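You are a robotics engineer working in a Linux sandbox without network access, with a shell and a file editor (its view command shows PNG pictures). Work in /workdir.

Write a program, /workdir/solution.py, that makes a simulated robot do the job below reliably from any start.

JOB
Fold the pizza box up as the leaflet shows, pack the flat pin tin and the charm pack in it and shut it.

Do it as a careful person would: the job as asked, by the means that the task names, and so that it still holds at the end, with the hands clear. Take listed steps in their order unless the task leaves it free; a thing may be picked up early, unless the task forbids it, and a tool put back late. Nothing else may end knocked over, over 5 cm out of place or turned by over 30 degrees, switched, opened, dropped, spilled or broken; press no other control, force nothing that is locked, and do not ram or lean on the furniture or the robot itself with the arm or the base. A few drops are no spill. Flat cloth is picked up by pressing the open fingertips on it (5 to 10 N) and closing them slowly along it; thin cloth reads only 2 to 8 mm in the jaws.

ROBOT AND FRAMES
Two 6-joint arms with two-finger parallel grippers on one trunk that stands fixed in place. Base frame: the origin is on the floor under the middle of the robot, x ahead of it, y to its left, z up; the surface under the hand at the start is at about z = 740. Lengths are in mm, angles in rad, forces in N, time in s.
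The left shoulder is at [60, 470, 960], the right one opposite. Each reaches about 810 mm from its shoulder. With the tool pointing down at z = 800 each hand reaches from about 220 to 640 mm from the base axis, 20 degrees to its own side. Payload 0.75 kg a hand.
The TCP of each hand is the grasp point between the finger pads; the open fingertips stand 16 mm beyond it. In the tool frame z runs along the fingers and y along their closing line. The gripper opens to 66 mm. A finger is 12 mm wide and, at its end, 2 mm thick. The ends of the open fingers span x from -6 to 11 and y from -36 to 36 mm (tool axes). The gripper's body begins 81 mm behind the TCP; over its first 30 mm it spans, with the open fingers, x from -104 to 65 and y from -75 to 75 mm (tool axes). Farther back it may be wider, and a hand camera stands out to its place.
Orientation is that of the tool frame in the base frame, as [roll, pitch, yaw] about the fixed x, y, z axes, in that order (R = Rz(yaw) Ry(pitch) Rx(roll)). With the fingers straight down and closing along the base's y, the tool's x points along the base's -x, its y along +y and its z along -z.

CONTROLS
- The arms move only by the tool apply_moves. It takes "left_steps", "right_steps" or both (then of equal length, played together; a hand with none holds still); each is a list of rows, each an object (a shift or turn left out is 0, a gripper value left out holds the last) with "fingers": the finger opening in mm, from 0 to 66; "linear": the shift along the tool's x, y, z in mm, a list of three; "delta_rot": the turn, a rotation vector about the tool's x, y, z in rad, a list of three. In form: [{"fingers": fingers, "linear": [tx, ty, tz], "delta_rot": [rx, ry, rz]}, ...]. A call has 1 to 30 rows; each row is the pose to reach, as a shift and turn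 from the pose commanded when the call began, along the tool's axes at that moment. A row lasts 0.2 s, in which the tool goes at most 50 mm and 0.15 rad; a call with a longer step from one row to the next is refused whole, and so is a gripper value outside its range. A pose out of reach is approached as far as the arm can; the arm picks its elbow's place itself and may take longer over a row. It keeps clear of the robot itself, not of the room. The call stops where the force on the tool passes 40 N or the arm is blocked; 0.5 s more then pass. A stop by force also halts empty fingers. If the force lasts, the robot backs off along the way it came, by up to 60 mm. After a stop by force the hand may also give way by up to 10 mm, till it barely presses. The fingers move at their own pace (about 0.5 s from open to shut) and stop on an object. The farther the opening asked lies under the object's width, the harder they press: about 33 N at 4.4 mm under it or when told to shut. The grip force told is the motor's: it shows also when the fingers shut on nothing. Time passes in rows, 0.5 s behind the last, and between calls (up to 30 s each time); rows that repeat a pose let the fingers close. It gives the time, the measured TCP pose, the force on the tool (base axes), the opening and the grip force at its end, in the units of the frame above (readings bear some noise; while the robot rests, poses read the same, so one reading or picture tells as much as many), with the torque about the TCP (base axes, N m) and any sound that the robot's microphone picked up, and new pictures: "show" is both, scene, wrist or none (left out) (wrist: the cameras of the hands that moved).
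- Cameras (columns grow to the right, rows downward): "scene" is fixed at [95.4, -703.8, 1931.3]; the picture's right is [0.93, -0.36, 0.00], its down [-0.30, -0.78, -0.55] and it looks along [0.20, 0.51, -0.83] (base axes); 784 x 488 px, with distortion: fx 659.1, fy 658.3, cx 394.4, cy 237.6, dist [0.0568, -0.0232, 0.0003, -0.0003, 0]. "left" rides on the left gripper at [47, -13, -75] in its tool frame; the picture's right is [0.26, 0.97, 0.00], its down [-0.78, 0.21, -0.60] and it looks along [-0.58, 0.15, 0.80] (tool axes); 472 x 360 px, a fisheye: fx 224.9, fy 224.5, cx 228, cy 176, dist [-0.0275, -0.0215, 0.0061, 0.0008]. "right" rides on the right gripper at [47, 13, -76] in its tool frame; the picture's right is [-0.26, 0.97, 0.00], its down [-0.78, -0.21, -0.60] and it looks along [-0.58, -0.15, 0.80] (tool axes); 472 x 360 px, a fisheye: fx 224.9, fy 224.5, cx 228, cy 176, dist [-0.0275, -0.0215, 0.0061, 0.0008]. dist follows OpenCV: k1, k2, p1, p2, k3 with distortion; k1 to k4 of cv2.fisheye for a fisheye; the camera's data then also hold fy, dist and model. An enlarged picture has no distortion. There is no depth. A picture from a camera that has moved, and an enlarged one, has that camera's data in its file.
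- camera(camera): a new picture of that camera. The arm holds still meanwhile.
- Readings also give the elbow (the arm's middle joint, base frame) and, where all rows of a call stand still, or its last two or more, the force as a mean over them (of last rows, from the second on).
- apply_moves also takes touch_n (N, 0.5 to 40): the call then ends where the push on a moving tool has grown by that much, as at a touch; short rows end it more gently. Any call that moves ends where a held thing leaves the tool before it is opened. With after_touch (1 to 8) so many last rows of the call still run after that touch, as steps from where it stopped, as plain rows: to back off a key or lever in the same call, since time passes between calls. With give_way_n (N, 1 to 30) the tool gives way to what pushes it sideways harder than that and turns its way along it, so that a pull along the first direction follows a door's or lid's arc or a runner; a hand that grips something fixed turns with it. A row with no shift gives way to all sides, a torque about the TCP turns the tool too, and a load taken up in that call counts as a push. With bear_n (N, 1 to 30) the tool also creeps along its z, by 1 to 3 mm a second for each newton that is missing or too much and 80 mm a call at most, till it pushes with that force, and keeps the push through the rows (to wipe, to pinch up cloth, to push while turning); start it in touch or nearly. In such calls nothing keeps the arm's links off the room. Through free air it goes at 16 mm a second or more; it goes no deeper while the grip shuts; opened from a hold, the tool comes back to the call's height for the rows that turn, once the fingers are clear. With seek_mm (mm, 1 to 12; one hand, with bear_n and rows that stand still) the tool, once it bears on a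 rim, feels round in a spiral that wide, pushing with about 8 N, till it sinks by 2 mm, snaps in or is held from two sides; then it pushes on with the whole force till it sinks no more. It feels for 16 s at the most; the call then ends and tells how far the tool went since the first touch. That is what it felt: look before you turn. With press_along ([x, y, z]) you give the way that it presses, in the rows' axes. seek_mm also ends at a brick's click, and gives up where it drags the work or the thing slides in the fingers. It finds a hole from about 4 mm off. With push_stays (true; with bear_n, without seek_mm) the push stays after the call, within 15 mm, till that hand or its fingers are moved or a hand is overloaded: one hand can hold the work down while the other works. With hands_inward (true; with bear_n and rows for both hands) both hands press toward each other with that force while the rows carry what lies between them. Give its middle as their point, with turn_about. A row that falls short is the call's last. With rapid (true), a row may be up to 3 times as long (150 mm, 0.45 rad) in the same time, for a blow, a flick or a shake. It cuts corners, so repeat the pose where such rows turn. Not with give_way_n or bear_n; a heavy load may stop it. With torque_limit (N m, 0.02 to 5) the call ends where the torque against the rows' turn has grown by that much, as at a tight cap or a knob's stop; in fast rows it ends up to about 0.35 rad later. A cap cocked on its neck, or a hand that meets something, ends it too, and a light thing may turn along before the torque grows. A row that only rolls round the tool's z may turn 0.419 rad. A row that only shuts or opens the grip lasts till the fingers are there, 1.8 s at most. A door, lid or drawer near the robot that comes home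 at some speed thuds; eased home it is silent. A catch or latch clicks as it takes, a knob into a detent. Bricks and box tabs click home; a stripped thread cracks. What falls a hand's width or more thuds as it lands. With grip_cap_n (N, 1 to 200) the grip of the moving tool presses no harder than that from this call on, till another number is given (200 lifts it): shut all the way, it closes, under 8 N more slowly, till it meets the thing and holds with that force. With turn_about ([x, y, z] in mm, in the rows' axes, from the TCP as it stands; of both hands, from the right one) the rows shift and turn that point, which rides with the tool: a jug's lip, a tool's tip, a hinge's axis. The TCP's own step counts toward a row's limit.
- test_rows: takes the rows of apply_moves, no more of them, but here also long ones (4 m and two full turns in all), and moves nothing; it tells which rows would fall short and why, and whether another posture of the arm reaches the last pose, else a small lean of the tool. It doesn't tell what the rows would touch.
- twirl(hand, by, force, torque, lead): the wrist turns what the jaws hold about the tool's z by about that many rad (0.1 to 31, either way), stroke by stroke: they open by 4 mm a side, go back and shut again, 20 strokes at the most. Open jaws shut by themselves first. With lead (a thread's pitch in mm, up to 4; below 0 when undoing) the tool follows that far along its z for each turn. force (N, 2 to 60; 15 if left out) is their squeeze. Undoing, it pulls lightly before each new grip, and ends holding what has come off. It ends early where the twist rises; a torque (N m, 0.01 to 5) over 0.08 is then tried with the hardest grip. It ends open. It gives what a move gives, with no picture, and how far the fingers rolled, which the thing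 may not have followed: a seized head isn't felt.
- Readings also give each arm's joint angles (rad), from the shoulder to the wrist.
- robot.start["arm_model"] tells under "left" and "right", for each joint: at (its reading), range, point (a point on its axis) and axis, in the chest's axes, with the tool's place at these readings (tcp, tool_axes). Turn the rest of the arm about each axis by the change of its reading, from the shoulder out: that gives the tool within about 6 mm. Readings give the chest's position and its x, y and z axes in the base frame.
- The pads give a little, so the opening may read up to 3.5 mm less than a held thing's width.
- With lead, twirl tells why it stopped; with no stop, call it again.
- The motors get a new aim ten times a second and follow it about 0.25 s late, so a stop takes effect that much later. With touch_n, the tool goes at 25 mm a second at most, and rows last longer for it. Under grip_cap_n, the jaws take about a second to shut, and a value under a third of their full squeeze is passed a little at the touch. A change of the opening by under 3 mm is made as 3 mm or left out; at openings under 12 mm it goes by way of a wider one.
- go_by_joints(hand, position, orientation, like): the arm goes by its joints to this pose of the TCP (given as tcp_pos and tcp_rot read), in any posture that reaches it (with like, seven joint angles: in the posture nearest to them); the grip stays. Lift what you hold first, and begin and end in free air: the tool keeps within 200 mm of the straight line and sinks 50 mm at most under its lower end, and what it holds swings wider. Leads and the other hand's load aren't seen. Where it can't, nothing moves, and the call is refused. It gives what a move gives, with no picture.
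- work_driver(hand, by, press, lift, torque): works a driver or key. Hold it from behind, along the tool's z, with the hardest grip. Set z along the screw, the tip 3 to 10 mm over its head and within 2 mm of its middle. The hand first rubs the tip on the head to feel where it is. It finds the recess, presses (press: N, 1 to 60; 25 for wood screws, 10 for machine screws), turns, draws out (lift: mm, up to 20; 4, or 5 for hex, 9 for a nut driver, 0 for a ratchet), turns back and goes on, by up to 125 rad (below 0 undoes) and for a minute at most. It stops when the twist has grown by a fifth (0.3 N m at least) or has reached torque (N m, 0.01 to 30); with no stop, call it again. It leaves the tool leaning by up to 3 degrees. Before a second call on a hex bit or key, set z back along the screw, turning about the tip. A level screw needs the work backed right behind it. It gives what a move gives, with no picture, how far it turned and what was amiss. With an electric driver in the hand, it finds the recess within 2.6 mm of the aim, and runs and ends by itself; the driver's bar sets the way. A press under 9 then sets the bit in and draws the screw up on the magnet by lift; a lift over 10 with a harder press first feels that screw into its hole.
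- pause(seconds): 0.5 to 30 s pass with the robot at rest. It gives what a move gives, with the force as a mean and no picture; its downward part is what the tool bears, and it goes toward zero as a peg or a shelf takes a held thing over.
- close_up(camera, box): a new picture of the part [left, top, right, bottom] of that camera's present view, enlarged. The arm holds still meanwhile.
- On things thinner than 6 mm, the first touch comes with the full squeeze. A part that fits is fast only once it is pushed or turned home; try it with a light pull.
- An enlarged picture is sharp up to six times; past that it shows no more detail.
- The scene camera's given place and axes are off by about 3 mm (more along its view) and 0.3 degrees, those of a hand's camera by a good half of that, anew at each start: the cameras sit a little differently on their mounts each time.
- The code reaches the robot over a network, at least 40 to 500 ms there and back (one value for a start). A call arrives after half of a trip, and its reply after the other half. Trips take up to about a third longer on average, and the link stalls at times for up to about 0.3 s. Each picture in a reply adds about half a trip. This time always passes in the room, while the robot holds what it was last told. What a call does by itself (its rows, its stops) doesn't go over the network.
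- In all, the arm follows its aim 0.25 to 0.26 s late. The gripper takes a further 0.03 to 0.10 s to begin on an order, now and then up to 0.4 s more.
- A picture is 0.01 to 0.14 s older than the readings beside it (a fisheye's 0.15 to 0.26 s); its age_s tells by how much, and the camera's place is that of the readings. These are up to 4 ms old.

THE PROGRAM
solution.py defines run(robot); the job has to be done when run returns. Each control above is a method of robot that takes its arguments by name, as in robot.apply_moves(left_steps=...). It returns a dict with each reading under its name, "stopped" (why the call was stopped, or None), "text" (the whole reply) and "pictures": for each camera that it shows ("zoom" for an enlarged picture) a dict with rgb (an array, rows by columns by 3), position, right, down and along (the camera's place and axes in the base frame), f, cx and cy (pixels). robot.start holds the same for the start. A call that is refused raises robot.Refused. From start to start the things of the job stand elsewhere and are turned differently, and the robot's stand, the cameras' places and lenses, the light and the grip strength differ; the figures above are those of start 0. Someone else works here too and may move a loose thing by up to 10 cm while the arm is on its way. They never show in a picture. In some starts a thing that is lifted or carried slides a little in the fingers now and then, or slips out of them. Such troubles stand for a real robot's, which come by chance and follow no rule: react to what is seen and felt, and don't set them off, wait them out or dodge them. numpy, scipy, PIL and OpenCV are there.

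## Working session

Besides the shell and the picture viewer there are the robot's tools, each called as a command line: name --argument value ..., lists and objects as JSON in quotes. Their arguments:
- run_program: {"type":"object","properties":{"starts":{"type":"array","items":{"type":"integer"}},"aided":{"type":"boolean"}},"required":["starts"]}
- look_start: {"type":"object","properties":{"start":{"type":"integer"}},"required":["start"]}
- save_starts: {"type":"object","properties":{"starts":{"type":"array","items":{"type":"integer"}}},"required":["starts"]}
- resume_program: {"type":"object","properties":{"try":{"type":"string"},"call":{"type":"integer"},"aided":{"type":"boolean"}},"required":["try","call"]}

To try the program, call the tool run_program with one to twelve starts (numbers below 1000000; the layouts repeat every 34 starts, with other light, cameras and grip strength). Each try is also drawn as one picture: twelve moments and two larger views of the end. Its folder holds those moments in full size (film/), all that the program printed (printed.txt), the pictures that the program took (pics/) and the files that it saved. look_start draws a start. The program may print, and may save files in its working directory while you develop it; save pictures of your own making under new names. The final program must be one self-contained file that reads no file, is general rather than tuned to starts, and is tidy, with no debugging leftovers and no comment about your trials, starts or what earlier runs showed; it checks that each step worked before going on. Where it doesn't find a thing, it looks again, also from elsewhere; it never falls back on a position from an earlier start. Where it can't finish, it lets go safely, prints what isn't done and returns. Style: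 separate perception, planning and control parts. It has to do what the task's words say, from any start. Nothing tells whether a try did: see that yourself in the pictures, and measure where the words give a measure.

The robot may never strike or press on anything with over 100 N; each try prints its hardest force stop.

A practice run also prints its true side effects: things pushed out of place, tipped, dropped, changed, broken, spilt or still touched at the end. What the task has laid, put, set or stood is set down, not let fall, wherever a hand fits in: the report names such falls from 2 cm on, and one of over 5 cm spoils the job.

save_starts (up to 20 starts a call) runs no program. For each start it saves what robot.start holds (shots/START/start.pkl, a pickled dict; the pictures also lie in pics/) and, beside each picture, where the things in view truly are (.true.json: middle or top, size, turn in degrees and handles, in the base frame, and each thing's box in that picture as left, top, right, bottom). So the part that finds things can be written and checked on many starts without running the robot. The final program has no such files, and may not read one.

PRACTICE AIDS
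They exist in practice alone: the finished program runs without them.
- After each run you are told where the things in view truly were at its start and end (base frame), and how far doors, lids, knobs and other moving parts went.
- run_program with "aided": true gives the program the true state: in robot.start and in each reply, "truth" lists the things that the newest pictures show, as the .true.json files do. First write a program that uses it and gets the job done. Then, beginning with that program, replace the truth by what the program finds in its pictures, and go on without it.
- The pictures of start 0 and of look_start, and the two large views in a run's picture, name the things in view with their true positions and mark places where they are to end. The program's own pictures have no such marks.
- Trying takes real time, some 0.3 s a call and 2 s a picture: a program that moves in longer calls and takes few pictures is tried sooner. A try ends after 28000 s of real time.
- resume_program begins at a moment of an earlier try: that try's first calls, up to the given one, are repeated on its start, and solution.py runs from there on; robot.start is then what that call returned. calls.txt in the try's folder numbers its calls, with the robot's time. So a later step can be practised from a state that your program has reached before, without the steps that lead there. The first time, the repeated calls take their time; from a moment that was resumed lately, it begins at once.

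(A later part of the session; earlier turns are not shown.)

```bash
cd /workdir && cat src/b_see.py
```

```text
# ======================================================================== perception

class View:
    """A picture with its lens, its log brightness and a mask that leaves out the dark arms."""

    def __init__(self, picture):
        self.data = picture
        self.rgb = np.asarray(picture['rgb'])
        self.position = np.array(picture['position'], float)
        self.axes = np.c_[picture['right'], picture['down'], picture['along']].astype(float)
        rgb = self.rgb.astype(np.float32)
        self.light = np.log(rgb + 10) @ np.float32([.25, .35, .4])
        dark = (cv2.GaussianBlur(rgb[..., 0], (0, 0), 1) < 70).astype(np.uint8)
        dark = cv2.morphologyEx(dark, cv2.MORPH_OPEN, np.ones((5, 5), np.uint8))
        self.clear = (1 - cv2.dilate(dark, np.ones((9, 9), np.uint8))).astype(np.float32)

    def pixels(self, d):
        """Where points that are given in the camera's axes show in the picture."""
        c, (x, y, z) = self.data, np.moveaxis(d, -1, 0)
        k = c.get('dist')
        if c.get('model') == 'fisheye':
            r = np.maximum(np.hypot(x, y), 1e-9)
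            a = np.arctan2(r, z)
            s = a * np.polyval([k[3], k[2], k[1], k[0], 1], np.minimum(a * a, 2.5)) / r
            u, v = x * s, y * s
        else:
            u, v = x / np.maximum(z, 1), y / np.maximum(z, 1)
            if c.get('model') == 'radial':
                r2 = np.minimum(u * u + v * v, 1)
                s = np.polyval([k[4], k[1], k[0], 1], r2)
                u, v = (u * s + 2 * k[2] * u * v + k[3] * (r2 + 2 * u * u),
                        v * s + 2 * k[3] * u * v + k[2] * (r2 + 2 * v * v))
        return np.stack([c['cx'] + c['f'] * u, c['cy'] + c.get('fy', c['f']) * v], -1)

    def project(self, points, pose=None):
        position, axes = pose or (self.position, self.axes)
        return self.pixels((points - position) @ axes)


def sample(image, uv):
    uv = np.asarray(uv, np.float32)
    return cv2.remap(image, uv[..., 0], uv[..., 1], cv2.INTER_LINEAR, borderValue=0)


def peaks(score, offsets):
    """The place and height of the highest point in each row of scores; no height where it lies at an end."""
    k = score[:, 1:-1].argmax(1) + 1
    before, top, after = (score[np.arange(len(score)), k + i] for i in (-1, 0, 1))
    shift = np.clip((after - before) / (2 * np.maximum(2 * top - before - after, 1e-9)), -1, 1)
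    return offsets[k] + shift * (offsets[1] - offsets[0]), top * (top >= before) * (top >= after)


class Marks:
    """Points along the box's rims, creases and slots. Each has two borders, a and b, and a direction."""
    RIMS = {
        'side*': [[(141, 92), (141, -92)]],
        'front ear*': [[(97, 153.7), (129.3, 153.7), (139, 133.6), (139, 96)]],
        'back ear*': [[(139, -96), (139, -130.7), (128, -149.8), (104, -149.8)]],
        'inner wall': [[(0, 200.1), (31, 200.1)], [(35, 202.7), (65, 202.7)], [(69, 200.1), (86.3, 200.1), (88.3, 157)]],
        'wing*': [[(100, -156.8), (108.5, -164.2), (119, -180.7), (128, -198.8), (128, -307), (89, -321.9)]],
        'flap': [[(81, -331), (70.4, -369.2), (0, -369.2)]],
    }
    LINES = [
        ('base', (91.5, 88), (91.5, -90), 4), ('base', (0, -96.5), (88, -96.5), 4), ('base', (0, 97), (28, 97), 4),
        ('base', (34, 90.3), (67.5, 90.3), 4.3), ('back wall', (0, -146), (85, -146), 4),
        ('lid', (87.3, -156), (87.3, -320), 4), ('lid', (0, -328.7), (78, -328.7), 4),
        ('side*', (98, 94), (137, 94), 4), ('side*', (98, -94), (137, -94), 4),
        ('front wall', (94.2, 100), (94.2, 143), 1.6), ('back wall', (93.5, -100), (93.5, -143), 3),
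    ]

    def __init__(self, step=5.):
        rows = []
        for s in (1, -1):
            def add(panel, p, q, width):
                p, q = vec(*p, BOX.THICK), vec(*q, BOX.THICK)
                along, count = unit(q - p), max(1, round(norm(q - p) / step))
                across = np.cross(Z, along)
                for i in range(count):
                    m = p + (q - p) * (i + .5) / count
                    a, b = (m - across * width / 2, m + across * width / 2) if width else (m, m - Z * BOX.THICK)
                    index = BOX.names.index(panel.replace('*', '+' if s > 0 else '-'))
                    rows.append((np.array([a, b, along, across]) * (s, 1, 1), index, not width))
            for panel, lines in self.RIMS.items():
                for line in lines:
                    for p, q in zip(line, line[1:]):
                        add(panel, p, q, 0)
            for line in self.LINES:
                add(*line)
        self.flat, self.panel, self.rim = (np.array(c) for c in zip(*rows))

    def place(self, angles):
        """Both borders and the directions along and across, for these folds, in the box's frame."""
        poses = BOX.poses(angles)
        R, t = (np.array([poses[n][i] for n in BOX.names])[self.panel] for i in (0, 1))
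        a, b, along, across = np.einsum('nij,nkj->kni', R, self.flat)
        return a + t, b + t, along, across


MARKS = Marks()


class Fit:
    """Finds the place of a camera in the box's frame from the box's lines in its picture.

    A change of the camera's place is a shift and a turn about the camera: six numbers.
    """

    def __init__(self, view, pose, covariance, angles):
        self.view, self.pose, self.angles = view, pose, angles
        self.start, self.prior = pose, np.linalg.inv(covariance)
        self.quality, self.count, self.information = 0., 0, np.zeros((6, 6))

    def change(self):
        return np.r_[self.pose[0] - self.start[0], rotvec(self.pose[1] @ self.start[1].T)]

    def move(self, step):
        self.pose = self.pose[0] + step[:3], turn(step[3:]) @ self.pose[1]

    def measure(self, span):
        """For each mark: how well it fits at each offset across its line, and its offset for each change."""
        view, (a, b, along, across) = self.view, MARKS.place(self.angles)
        uv = view.project(a, self.pose)
        tangent = view.project(a + along, self.pose) - uv
        scale = norm(tangent, axis=1)
        normal = tangent[:, ::-1] * (1, -1) / scale[:, None]

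        def offset(points):
            return ((view.project(points, self.pose) - uv) * normal).sum(1)
        normal *= np.sign(offset(a + across))[:, None]
        width = np.maximum(offset(b), 0)
        offsets = np.arange(-span - 8, span + 8.1, .5)
        light, clear = 0, (((a - self.pose[0]) @ self.pose[1][:, 2] > 20) & (scale > .25))[:, None]
        for k in range(-2, 3):
            grid = (uv + tangent * k)[:, None] + normal[:, None] * offsets[:, None]
            light, clear = light + sample(view.light, grid) / 5, clear * sample(view.clear, grid)
        slope = 2 * gaussian_filter1d(light, 1.6, axis=1, order=1)
        slope = np.tanh((slope - gaussian_filter1d(slope, 8, axis=1)) / .04) * clear
        apart = np.where(MARKS.rim & (width == 0), 0, np.clip(width, 2, 8))
        rows, columns = np.mgrid[:len(a), 16:len(offsets) - 16]
        first, second = (sample(np.float32(slope), np.dstack([columns + (width + k * apart)[:, None], rows]))
                         for k in (-1, 1))
        score = np.where(apart[:, None] > 0, .7 * (second - first), first) * np.minimum(scale, 1)[:, None]
        gradient = np.stack([offset(a + e * .1) * 10 for e in (X, Y, Z)], 1)
        jacobian = -np.c_[gradient, np.cross(a - self.pose[0], gradient)]
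        seen = clear[:, len(offsets) // 2] > .5 if span < 5 else np.abs(score).max(1) > 0
        return offsets[16:-16], score[seen], jacobian[seen]

    def search(self, span, rng):
        """Draws changes, keeps the best and draws again round them."""
        offsets, score, J = self.measure(span)
        if len(J) < 20:
            return
        score, rows, done = np.maximum(score, 0) ** 1.5, np.arange(len(J)), self.change()
        mean, spread = np.zeros(6), np.linalg.inv(self.prior + J.T @ J / len(J) * 12 / span ** 2)
        for i in range(10):
            draws = mean + rng.standard_normal((600 if i else 5000, 6)) @ np.linalg.cholesky(spread).T
            draws[0] = mean
            blur = np.sqrt(np.mean(np.einsum('ij,jk,ik->i', J, spread, J)))
            soft = gaussian_filter1d(score, np.clip(blur / 2, .5, 4), axis=1)
            soft[:, [0, -1]] = 0
            where = np.clip(np.rint((draws @ J.T + span) * 2), 0, len(offsets) - 1).astype(int)
            merit = soft[rows, where].sum(1) - .2 * np.einsum('ij,jk,ik->i', draws + done, self.prior, draws + done)
            best = draws[np.argsort(-merit)[:25]]
            mean = best.mean(0) if i else best[0]
            spread = .8 * (best - mean).T @ (best - mean) / len(best) + .2 * spread
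        self.move(mean)

    def refine(self):
        offsets, score, J = self.measure(3)
        if len(J) < 20:
            return
        miss, height = peaks(score, offsets)
        weight = .25 * height * (height > .08) / (1 + (miss / .8) ** 2)
        self.information = J.T @ (J * weight[:, None])
        self.move(np.linalg.solve(self.information + self.prior, J.T @ (weight * miss) - self.prior @ self.change()))
        self.count, self.quality = len(J), np.mean((height > .08) & (np.abs(miss) < 1))

    def run(self, spans):
        rng = np.random.default_rng(0)
        for span in spans:
            self.search(span, rng)
        for _ in range(6):
            self.refine()
        return self


class World:
    """A Kalman filter for the box's place and for how each hand truly stands against its readings.

    An arm's numbers: six joint offsets, three for bending under weight, a shift and a tilt of its foot, and a shift
    and a turn of its camera on the mount. The box's numbers: x, y and its turn about z.
    """
    ARM_SPREAD = np.r_[rad([1, .6, .6, 2.7, 2.3, 3.8, .5, 1.5, 3]), 7, 5, 5, rad([.3, .3]), 1.6, 1.6, 1.7, rad([.17] * 3)]
    PICTURE_SPREAD = np.r_[.4, .4, .4, rad([.1, .1, .1])]
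    MOUNTS = {'right': (vec(48, 12.5, -75.8), np.array([[-.256, .9667, 0], [-.7757, -.2054, -.5967], [-.5768, -.1528, .8025]]).T),
              'left': (vec(48, -12.5, -75.8), np.array([[.256, .9667, 0], [-.7757, .2054, -.5967], [-.5768, .1528, .8025]]).T)}
    PARTS = {'left': slice(0, 20), 'right': slice(20, 40), 'box': slice(40, 43)}

    def __init__(self):
        self.chains = {name: Chain(name) for name in self.MOUNTS}
        self.x = np.zeros(43)
        self.P = np.diag(np.r_[self.ARM_SPREAD, self.ARM_SPREAD, 100, 100, 1] ** 2)
        self.angles = {}
        for name, chain in self.chains.items():
            self.x[self.PARTS[name].start + 6] = rad(.4)
            for y in (0, chain.shoulder[1] / 2):
                q = chain.inverse(vec(400, y, 800), frame(-Z, Y))
                H = self.slopes(lambda x: self.tool(name, q, x))[:3]
                self.update(H, np.eye(3) / 7 ** 2, chain.forward(q)[0] - self.tool(name, q)[0])

    def update(self, H, information, miss):
        gain = self.P @ H.T @ np.linalg.solve(information @ H @ self.P @ H.T + np.eye(len(H)), information)
        self.x = self.x + gain @ miss
        self.P = self.P - gain @ H @ self.P
        self.P = (self.P + self.P.T) / 2

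    def slopes(self, pose_of):
        """How a pose shifts and turns with each number of the filter."""
        p, R = pose_of(self.x)
        moved = [pose_of(self.x + e) for e in np.eye(len(self.x)) * 1e-5]
        return np.array([np.r_[a - p, rotvec(A @ R.T)] for a, A in moved]).T / 1e-5

    def joint_errors(self, name, q, e):
        levers = self.chains[name].weight_levers(q)
        return e[:6] + vec(0, e[6], e[7], 0, e[8], 0) * levers

    def tool(self, name, q, x=None):
        """The true pose of a tool at these joint readings."""
        e, chain = (self.x if x is None else x)[self.PARTS[name]], self.chains[name]
        p, R = chain.forward(q + self.joint_errors(name, q, e))[:2]
        tilt = turn(np.r_[e[12:14], 0])
        return chain.shoulder + e[9:12] + tilt @ (p - chain.shoulder), tilt @ R

    def readings(self, name, p, R, near=None):
        """The joint readings at which a tool truly has this pose."""
        e, chain = self.x[self.PARTS[name]], self.chains[name]
        tilt = turn(np.r_[e[12:14], 0])
        q = chain.inverse(chain.shoulder + (p - chain.shoulder - e[9:12]) @ tilt, tilt.T @ R, near)
        return q - self.joint_errors(name, q, e)

    def box(self, x=None):
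        e = (self.x if x is None else x)[self.PARTS['box']]
        return vec(e[0], e[1], TABLE), rot_z(e[2])

    def camera(self, name, q, x=None):
        """The true pose of a hand's camera."""
        e, (p, R) = (self.x if x is None else x)[self.PARTS[name]], self.tool(name, q, x)
        place, axes = self.MOUNTS[name]
        return p + R @ (place + e[14:17]), R @ turn(e[17:20]) @ axes

    def camera_in_box(self, name, q, x=None):
        (p, R), (o, B) = self.camera(name, q, x), self.box(x)
        return (p - o) @ B, B.T @ R

    def set_box(self, place, spread):
        part = self.PARTS['box']
        self.x[part], self.P[part], self.P[:, part] = place, 0, 0
        self.loosen_box(*spread)

    def loosen_box(self, shift, degrees):
        part = self.PARTS['box']
        self.P[part, part] += np.diag([shift, shift, rad(degrees)]) ** 2

    def feel(self, name, q, point, height):
        """Learns from a point of the tool that rests at a known height."""
        def place(x=None):
            p, R = self.tool(name, q, x)
            return p + R @ point, R
        miss = height - place()[0][2:]
        if abs(miss[0]) < 4:
            self.update(self.slopes(place)[2:3], np.eye(1) / .25 ** 2, miss)

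    def see_fingers(self, name, view, opening):
        """Finds the camera's shift on its mount from the outlines of the open fingers."""
        far = 1 if name == 'left' else -1
        lines = [(s, a, b) for s in (1, -1) for a, b in (((2.5, 0, 15.6), (7.5, 0, 15.6)), ((10.5, 4.25, 11), (14.9, 12.7, -10)))]
        lines.append((far, (-.9, 0, 10), (-9.5, 0, -30)))
        points = np.array([np.linspace(a, b, 8) * (1, s, 1) + Y * s * opening / 2 for s, a, b in lines])
        along = np.repeat([unit(p[-1] - p[0]) for p in points], 8, 0)
        points, (place, axes), shift = points.reshape(-1, 3), self.MOUNTS[name], np.zeros(3)
        grey = view.rgb.astype(np.float32).mean(2)
        for span, tolerance in ((9, 4), (7, 1.5), (4, .5), (2.5, .5)):
            uv = view.project(points, (place + shift, axes))
            normal = (view.project(points + along * .1, (place + shift, axes)) - uv)[:, ::-1] * (1, -1)
            normal /= norm(normal, axis=1)[:, None]
            offsets = np.arange(-span, span + .1, .25)
            profile = sample(grey, uv[:, None] + normal[:, None] * offsets[:, None])
            miss, height = peaks(np.abs(gaussian_filter1d(profile, 3, axis=1, order=1)), offsets)
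            J = np.stack([((view.project(points, (place + shift + e * .1, axes)) - uv) * normal).sum(1) * 10
                          for e in (X, Y, Z)], 1)
            weight = (height > 2) / (1 + (miss / tolerance) ** 2)
            shift += np.linalg.solve(J.T @ (J * weight[:, None]) + np.eye(3) * .1, J.T @ (weight * miss) - shift * .1)
        if weight.mean() > .6:
            H = np.eye(len(self.x))[self.PARTS[name]][14:17]
            self.update(H, np.eye(3) / .5 ** 2, shift - H @ self.x)
        return weight.mean() > .6

    def see_box(self, name, q, view, spans=(12, 4), least=.55):
        """Fits the box to a hand's picture and, if it fits, learns from it. Gives the fit."""
        H = self.slopes(lambda x: self.camera_in_box(name, q, x))
        noise = np.diag(self.PICTURE_SPREAD ** 2)
        covariance = H @ self.P @ H.T + noise
        fit = Fit(view, self.camera_in_box(name, q), covariance * 1.5, self.angles).run(spans)
        fit.good = fit.quality > least and fit.count > 60
        if fit.good:
            own = fit.information + np.eye(6) * 1e-6
            change = np.linalg.solve(own, (own + fit.prior) @ fit.change())
            self.update(H, np.linalg.inv(np.linalg.inv(own) + noise), change)
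        return fit
```

```bash
cd /workdir && cat src/c_ctl.py dev/dbg.py
```

```text
# ======================================================================== control

class Step:
    """A place for the working point of a hand to go to. What is left out stays as it is."""

    def __init__(self, at=None, R=None, push=None, fingers=None, point=None, pace=40., wait=0):
        self.at, self.R, self.push, self.fingers, self.point = at, R, push, fingers, point
        self.pace, self.wait = pace, wait


class Arm:
    """Leads a point of one hand along true places, and aims past them by what sag, friction and a push take away."""
    SAG = vec(0, -2.3, -.1, 0, .3, 0), vec(0, 57.8, 21.9, 108, 55, -148)
    FRICTION = vec(2.7, 5, 6.1, 2.7, 5, 3.8), vec(.2, .585, .5, .23, .1, .06)
    STIFFNESS = vec(250, 260, 500, 55, 100, 30)
    LEAST, MOST = Chain.LOW + vec(.1, .1, .7, .1, .1, .1), Chain.HIGH - .08

    def __init__(self, name, world, reply):
        self.name, self.world, self.chain = name, world, world.chains[name]
        self.point, self.push, self.fingers = vec(5, 0, 15.6), np.zeros(3), 66.
        self.way, self.trim = np.zeros(6), np.zeros((2, 6))
        self.read(reply)
        self.command, self.goal = self.reading, self.q

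    def read(self, reply):
        name = self.name
        if name + '_tcp_pos' in reply:
            self.reading = vec(*reply[name + '_tcp_pos']), Rotation.from_euler('xyz', reply[name + '_tcp_rot']).as_matrix()
            self.q = self.chain.inverse(*self.reading, np.delete(reply[name + '_joint angles'], 2) * self.chain.mirror)
            self.force, self.opening = vec(*reply[name + '_wrist_force']), reply[name + '_opening']

    def pose(self, q=None):
        """The true place of the working point and the tool's true axes."""
        p, R = self.world.tool(self.name, self.q if q is None else q)
        return p + R @ self.point, R

    def aim(self):
        return self.pose(self.goal)

    def joints(self, at, R):
        return self.world.readings(self.name, at - R @ self.point, R, self.goal)

    def reaches(self, steps):
        """Whether the arm gets through these steps with room to spare in all joints."""
        (at, R), point, q = self.aim(), self.point, self.goal
        for step in steps:
            at, R, point = (old if new is None else new for old, new in ((at, step.at), (R, step.R), (point, step.point)))
            q = self.world.readings(self.name, at - R @ point, R, q)
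            if (q < self.LEAST).any() or (q > self.MOST).any():
                return False
        return True

    def play(self, q):
        """The middle and the half width of the band in which each joint comes to rest off its command."""
        bend = (self.SAG[1] * self.chain.levers(q, vec(10, 0, -110), -Z)
                - 1000 * self.chain.levers(q, self.point, self.push) / self.STIFFNESS)
        return (self.SAG[0] + bend) / 1000, (self.FRICTION[0] + self.FRICTION[1] * np.abs(bend)) / 1000

    def shares(self):
        return np.array([1 + self.way, 1 - self.way]) / 2

    def rows(self, steps):
        """The commanded poses and openings for these steps, one for each row."""
        rows, last = [], self.command
        for step in steps:
            self.point = self.point if step.point is None else step.point
            (p0, R0), f0 = self.aim(), self.push
            p1, R1, f1 = (old if new is None else np.asarray(new, float)
                          for old, new in ((p0, step.at), (R0, step.R), (f0, step.push)))
            self.fingers = self.fingers if step.fingers is None else step.fingers
            swing = rotvec(R0.T @ R1)
            count = int(max(norm(p1 - p0) / step.pace, norm(swing) / min(.13, step.pace / 150), norm(f1 - f0) / 4)) + 1
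            for share in np.arange(1, count + 1) / count:
                q = self.joints(p0 + (p1 - p0) * share, R0 @ turn(swing * share))
                self.way = np.clip(self.way + (q - self.goal) / .002, -1, 1)
                self.goal, self.push = q, f0 + (f1 - f0) * share
                middle, half = self.play(q)
                p, R = self.chain.forward(q - middle + self.way * half - (self.shares() * self.trim).sum(0))[:2]
                rest = rotvec(last[1].T @ R)
                parts = int(max(norm(p - last[0]) / 48, norm(rest) / .145)) + 1
                rows += [(last[0] + (p - last[0]) * k / parts, last[1] @ turn(rest * k / parts), self.fingers)
                         for k in range(1, parts + 1)]
                last = p, R
            rows += [(*last, self.fingers)] * step.wait
        return rows

    def learn(self):
        """Notes, after a free move, by how much each joint missed on its present way."""
        self.trim = np.clip(self.trim + self.shares() * (self.q - self.goal), -.01, .01)

    def settle(self):
        """Takes the place where the hand has come to rest as its goal."""
        self.goal = self.q


class Rig:
    """The robot: plays steps with one hand or both and takes pictures."""

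    def __init__(self, robot, world):
        self.robot, self.world, self.reply = robot, world, robot.start
        self.left, self.right = self.arms = [Arm(name, world, robot.start) for name in ('left', 'right')]

    def call(self, control, **arguments):
        self.reply = getattr(self.robot, control)(**arguments)
        for arm in self.arms:
            arm.read(self.reply)
        return self.reply

    def play(self, plans, free=False, **options):
        """Plays each arm's steps, all at once. Tells whether they ran to their end."""
        rows = {arm: arm.rows(steps) for arm, steps in plans.items()}
        length = max(map(len, rows.values()))
        for first in range(0, length, 30):
            parts = {arm: (r + r[-1:] * length)[first:min(first + 30, length)] for arm, r in rows.items()}
            steps = {arm.name + '_steps': [dict(linear=((p - arm.command[0]) @ arm.command[1]).tolist(), fingers=float(f),
                                                delta_rot=rotvec(arm.command[1].T @ R).tolist()) for p, R, f in part]
                     for arm, part in parts.items()}
            reply = self.call('apply_moves', **steps, **options)
            stopped = reply['stopped'] or 'out of reach' in reply['text']
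            for arm, part in parts.items():
                arm.command = arm.reading if stopped else part[-1][:2]
                if stopped:
                    arm.goal, arm.push, arm.way = arm.q, np.zeros(3), np.zeros(6)
            if stopped:
                return False
        for arm in plans if free else ():
            arm.learn()
        return True

    def move(self, arm, *steps, **options):
        return self.play({arm: steps}, **options)

    def sync(self, arm, lift=15):
        """Makes the commanded pose known again, by going to a pose just above the present one."""
        p, R = arm.reading[0] + lift * Z, arm.reading[1]
        self.call('go_by_joints', hand=arm.name, position=p.tolist(), like=np.insert(arm.q * arm.chain.mirror, 2, 0).tolist(),
                  orientation=Rotation.from_matrix(R).as_euler('xyz').tolist())
        arm.command, arm.goal, arm.push = (p, R), arm.q, np.zeros(3)
        middle, half = arm.play(arm.q)
        arm.way = np.clip((arm.chain.inverse(p, R, arm.q) - arm.q + middle) / half, -1, 1)

    def picture(self, name):
        return View(self.call('camera', camera=name)['pictures'][name])


# ---- development helpers
import pickle, time
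np.set_printoptions(precision=1, suppress=True, linewidth=170)
LOG=open('log.txt','w')
def log(*a): print(*a,file=LOG,flush=True)
TRUTH={}; SEEN={}; LAST=['']; NCALL=[0]; SHOTS=[]; MOVES=[]
def note(r):
    for x in r.get('truth') or []: TRUTH[x['name'].replace('pizza box ','')]=x
def angles_now():
    t=TRUTH
    if 'pizza box' not in t: return ''
    return f"{t['pizza box']['centre']} {t['pizza box']['yaw']} {t['pizza box']['tilt']} "+' '.join(f"{k}={v['now']}" for k,v in t.items() if abs(v.get('now',0))>1.9).replace('left ','+').replace('right ','-')
_call=Rig.call
def call(self,control,**kw):
    r=_call(self,control,**kw); NCALL[0]+=1; note(r)
    extra=' | '.join(l for l in r['text'].split('\n') if not l.startswith(('clock','left_','right_','chest','left joints','right joints','stops so far')))
    if r.get('stopped') or (extra and control not in ('camera','close_up')): log(f'  !#{NCALL[0]}',(r.get('stopped') or '')[:70],'|',extra[-120:],r.get('sound'))
    if control in ('camera','close_up') and r.get('truth'):
        t=TRUTH['pizza box']; now={'box':f"{t['centre']} {t['yaw']} {t['tilt']}"}
        now.update({k.replace('left ','+').replace('right ','-'):v['now'] for k,v in TRUTH.items() if 'now' in v})
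        d={k:v for k,v in now.items() if (v!=SEEN.get(k) if k=='box' else abs(v-SEEN.get(k,0))>1.5)}; SEEN.update(d)
        if d: log(f'  #{NCALL[0]} T',' '.join(f'{k}={v}' for k,v in d.items()))
    return r
Rig.call=call
_play=Rig.play
def play(self,plans,tag='',**kw):
    free=kw.pop('free',False); ok=_play(self,plans,**kw); o,B=self.world.box()
    for a in plans if tag else ():
        MOVES.append(dict(n=NCALL[0],hand=a.name,free=free,q=a.q,goal=a.goal,way=a.way,cmd=a.chain.inverse(*a.command,a.q),push=a.push,F=a.force,point=a.point))
        p,R=a.pose(); p1,R1=a.aim()
        log(f"#{NCALL[0]} {a.name[0]} {tag} aim {(p1-o)@B} err {(p-p1)@B} rot {deg(rotvec(R@R1.T))} F {a.force} o {a.opening}")
    return ok
Rig.play=play
def zoom(rig,p,w=130):
    v=View(rig.robot.start['pictures']['scene']) if 'scene' in rig.robot.start.get('pictures',{}) else rig.picture('scene')
    u,v=v.project(np.array(p,float)); return rig.call('close_up',camera='scene',box=[int(u-w/2),int(v-w*.31),int(u+w/2),int(v+w*.31)])
def lean(toward,degrees,closing):
    return frame(unit(toward)*np.sin(rad(degrees))-Z*np.cos(rad(degrees)),closing)
def look(rig,arm,spans=(10,4),learn=True):
    v=rig.picture(arm.name); w=rig.world; x,P=w.x.copy(),w.P.copy(); p0=arm.pose()[0]
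    f=w.see_box(arm.name,arm.q,v,spans)
    SHOTS.append(dict(n=NCALL[0],hand=arm.name,pic=v.data,q=arm.q,x=x,P=P,truth=dict(TRUTH),opening=arm.opening))
    a=(arm.point-w.MOUNTS[arm.name][0]-w.x[w.PARTS[arm.name]][14:17])@w.MOUNTS[arm.name][1]
    log(f'   fit {f.quality:.2f} {f.count} {f.change()[:3]} {deg(f.change()[3:])} tip by picture',f.pose[0]+f.pose[1]@a)
    if not learn: w.x,w.P=x,P
    return f
def calibrate(rig):
    w=rig.world; o,B=w.box(); L,R=rig.arms
    for a in rig.arms: log('fingers',w.see_fingers(a.name,View(rig.robot.start['pictures'][a.name]),a.opening))
    for a in rig.arms: rig.sync(a)
    rig.play({L:[Step(vec(300,300,950),frame(-Z,Y))]},free=True)
    for a,s in ((R,-1),(L,1)):
        u=unit((o-a.chain.shoulder)*(1,1,0)); side=np.cross(Z,u)
        for i,(p,t,roll) in enumerate((((-60,s*60,130),15,0),((-40,s*110,70),30,s*.8),((-20,s*30,60),25,-s*.8))):
            rig.move(a,Step(o+p,lean(u,t,side)@rot_z(roll)),free=True); look(rig,a,(36,12,4) if i==0 else (16,6))
        if a is R: rig.move(a,Step(o+(-100,-260,160),lean(Y,10,-X)),free=True)
def save(rig): pickle.dump(SHOTS,open('shots.pkl','wb')); pickle.dump(MOVES,open('moves.pkl','wb'))
def begin(robot):
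    note(robot.start); w=World(); c=TRUTH['pizza box']['centre']; w.set_box(vec(c[0],c[1],0),(.5,.1)); return Rig(robot,w)
def keep(rig,name,extra=None):
    w=rig.world
    pickle.dump(dict(n=NCALL[0],world={k:v for k,v in vars(w).items() if k!='chains'},arms=[{k:v for k,v in vars(a).items() if k not in ('world','chain')} for a in rig.arms],truth=dict(TRUTH),extra=extra),open(f'state_{name}.pkl','wb')); log(f'== state {name} at call {NCALL[0]}'); save(rig)
def restore(robot):
    import base64,zlib
    d=pickle.loads(zlib.decompress(base64.b64decode(STATE))); w=World(); vars(w).update(d['world']); rig=Rig.__new__(Rig); rig.robot,rig.world,rig.reply=robot,w,robot.start
    rig.arms=[]
    for s in d['arms']:
        a=Arm.__new__(Arm); vars(a).update(s); a.world=w; a.chain=w.chains[a.name]; rig.arms.append(a)
    rig.left,rig.right=rig.arms; NCALL[0]=d['n']; TRUTH.update(d['truth']); rig.extra=d['extra']; return rig
def tname(n):
    s={'+':'left ','-':'right '}.get(n[-1],''); n=n.rstrip('+-')
    return s+{'wing':'lid wing','flap':'lid flap','base':'pizza box'}.get(n,n)
FRESH={}
def true_state(things):
    ang={n:rad(TRUTH[tname(n)]['now']) for n in BOX.parent if tname(n) in TRUTH}
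    poses=BOX.poses(ang); A=[];C=[]
    for n in BOX.names:
        if tname(n) in things:
            ol=BOX.outline[n]; c=np.r_[(ol.min(0)+ol.max(0))/2,1.5]; A.append((poses[n][0]@c+poses[n][1])[:2]); C.append(things[tname(n)]['centre'][:2])
    A=np.array(A); C=np.array(C,float); a=A-A.mean(0); c=C-C.mean(0)
    yaw=np.arctan2((a[:,0]*c[:,1]-a[:,1]*c[:,0]).sum(),(a*c).sum())
    return np.r_[C.mean(0)-rot_z(yaw)[:2,:2]@A.mean(0),yaw],ang
def sense(rig,*arms,zoom_at=None):
    w=rig.world
    r=rig.call('camera',camera='scene'); things={x['name'].replace('pizza box ',''):x for x in r['truth']}
    shots=[]
    for a in arms:
        r=rig.call('camera',camera=a.name); things.update({x['name'].replace('pizza box ',''):x for x in r['truth']}); shots.append((a,r['pictures'][a.name]))
    pose,ang=true_state(things)
    for a,pic in shots: SHOTS.append(dict(n=NCALL[0],hand=a.name,pic=pic,q=a.q,x=w.x.copy(),P=w.P.copy(),pose=pose,angles=ang,opening=a.opening,qs={b.name:b.q for b in rig.arms}))
    w.set_box(pose,(.4,.1)); w.angles=ang
def tipzoom(rig,arm,point,w=80):
    place,axes=World.MOUNTS[arm.name]; v=View.__new__(View); v.data=dict(model='fisheye',f=224.9,fy=224.5,cx=228,cy=176,dist=[-0.0275,-0.0215,0.0061,0.0008])
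    u,v=v.pixels((point-place)@axes); return rig.call('close_up',camera=arm.name,box=[int(u-w/2),int(v-w*.31),int(u+w/2),int(v+w*.31)])
def boxzoom(rig,arm,point,w=80):
    o,B=rig.world.box(); v=View.__new__(View); v.data=dict(model='fisheye',f=224.9,fy=224.5,cx=228,cy=176,dist=[-0.0275,-0.0215,0.0061,0.0008])
    u,v=v.project(o+B@vec(*point),rig.world.camera(arm.name,arm.q)); u=np.clip(u,w/2,472-w/2); v=np.clip(v,w*.31,360-w*.31)
    return rig.call('close_up',camera=arm.name,box=[int(u-w/2),int(v-w*.31),int(u+w/2),int(v+w*.31)])
```

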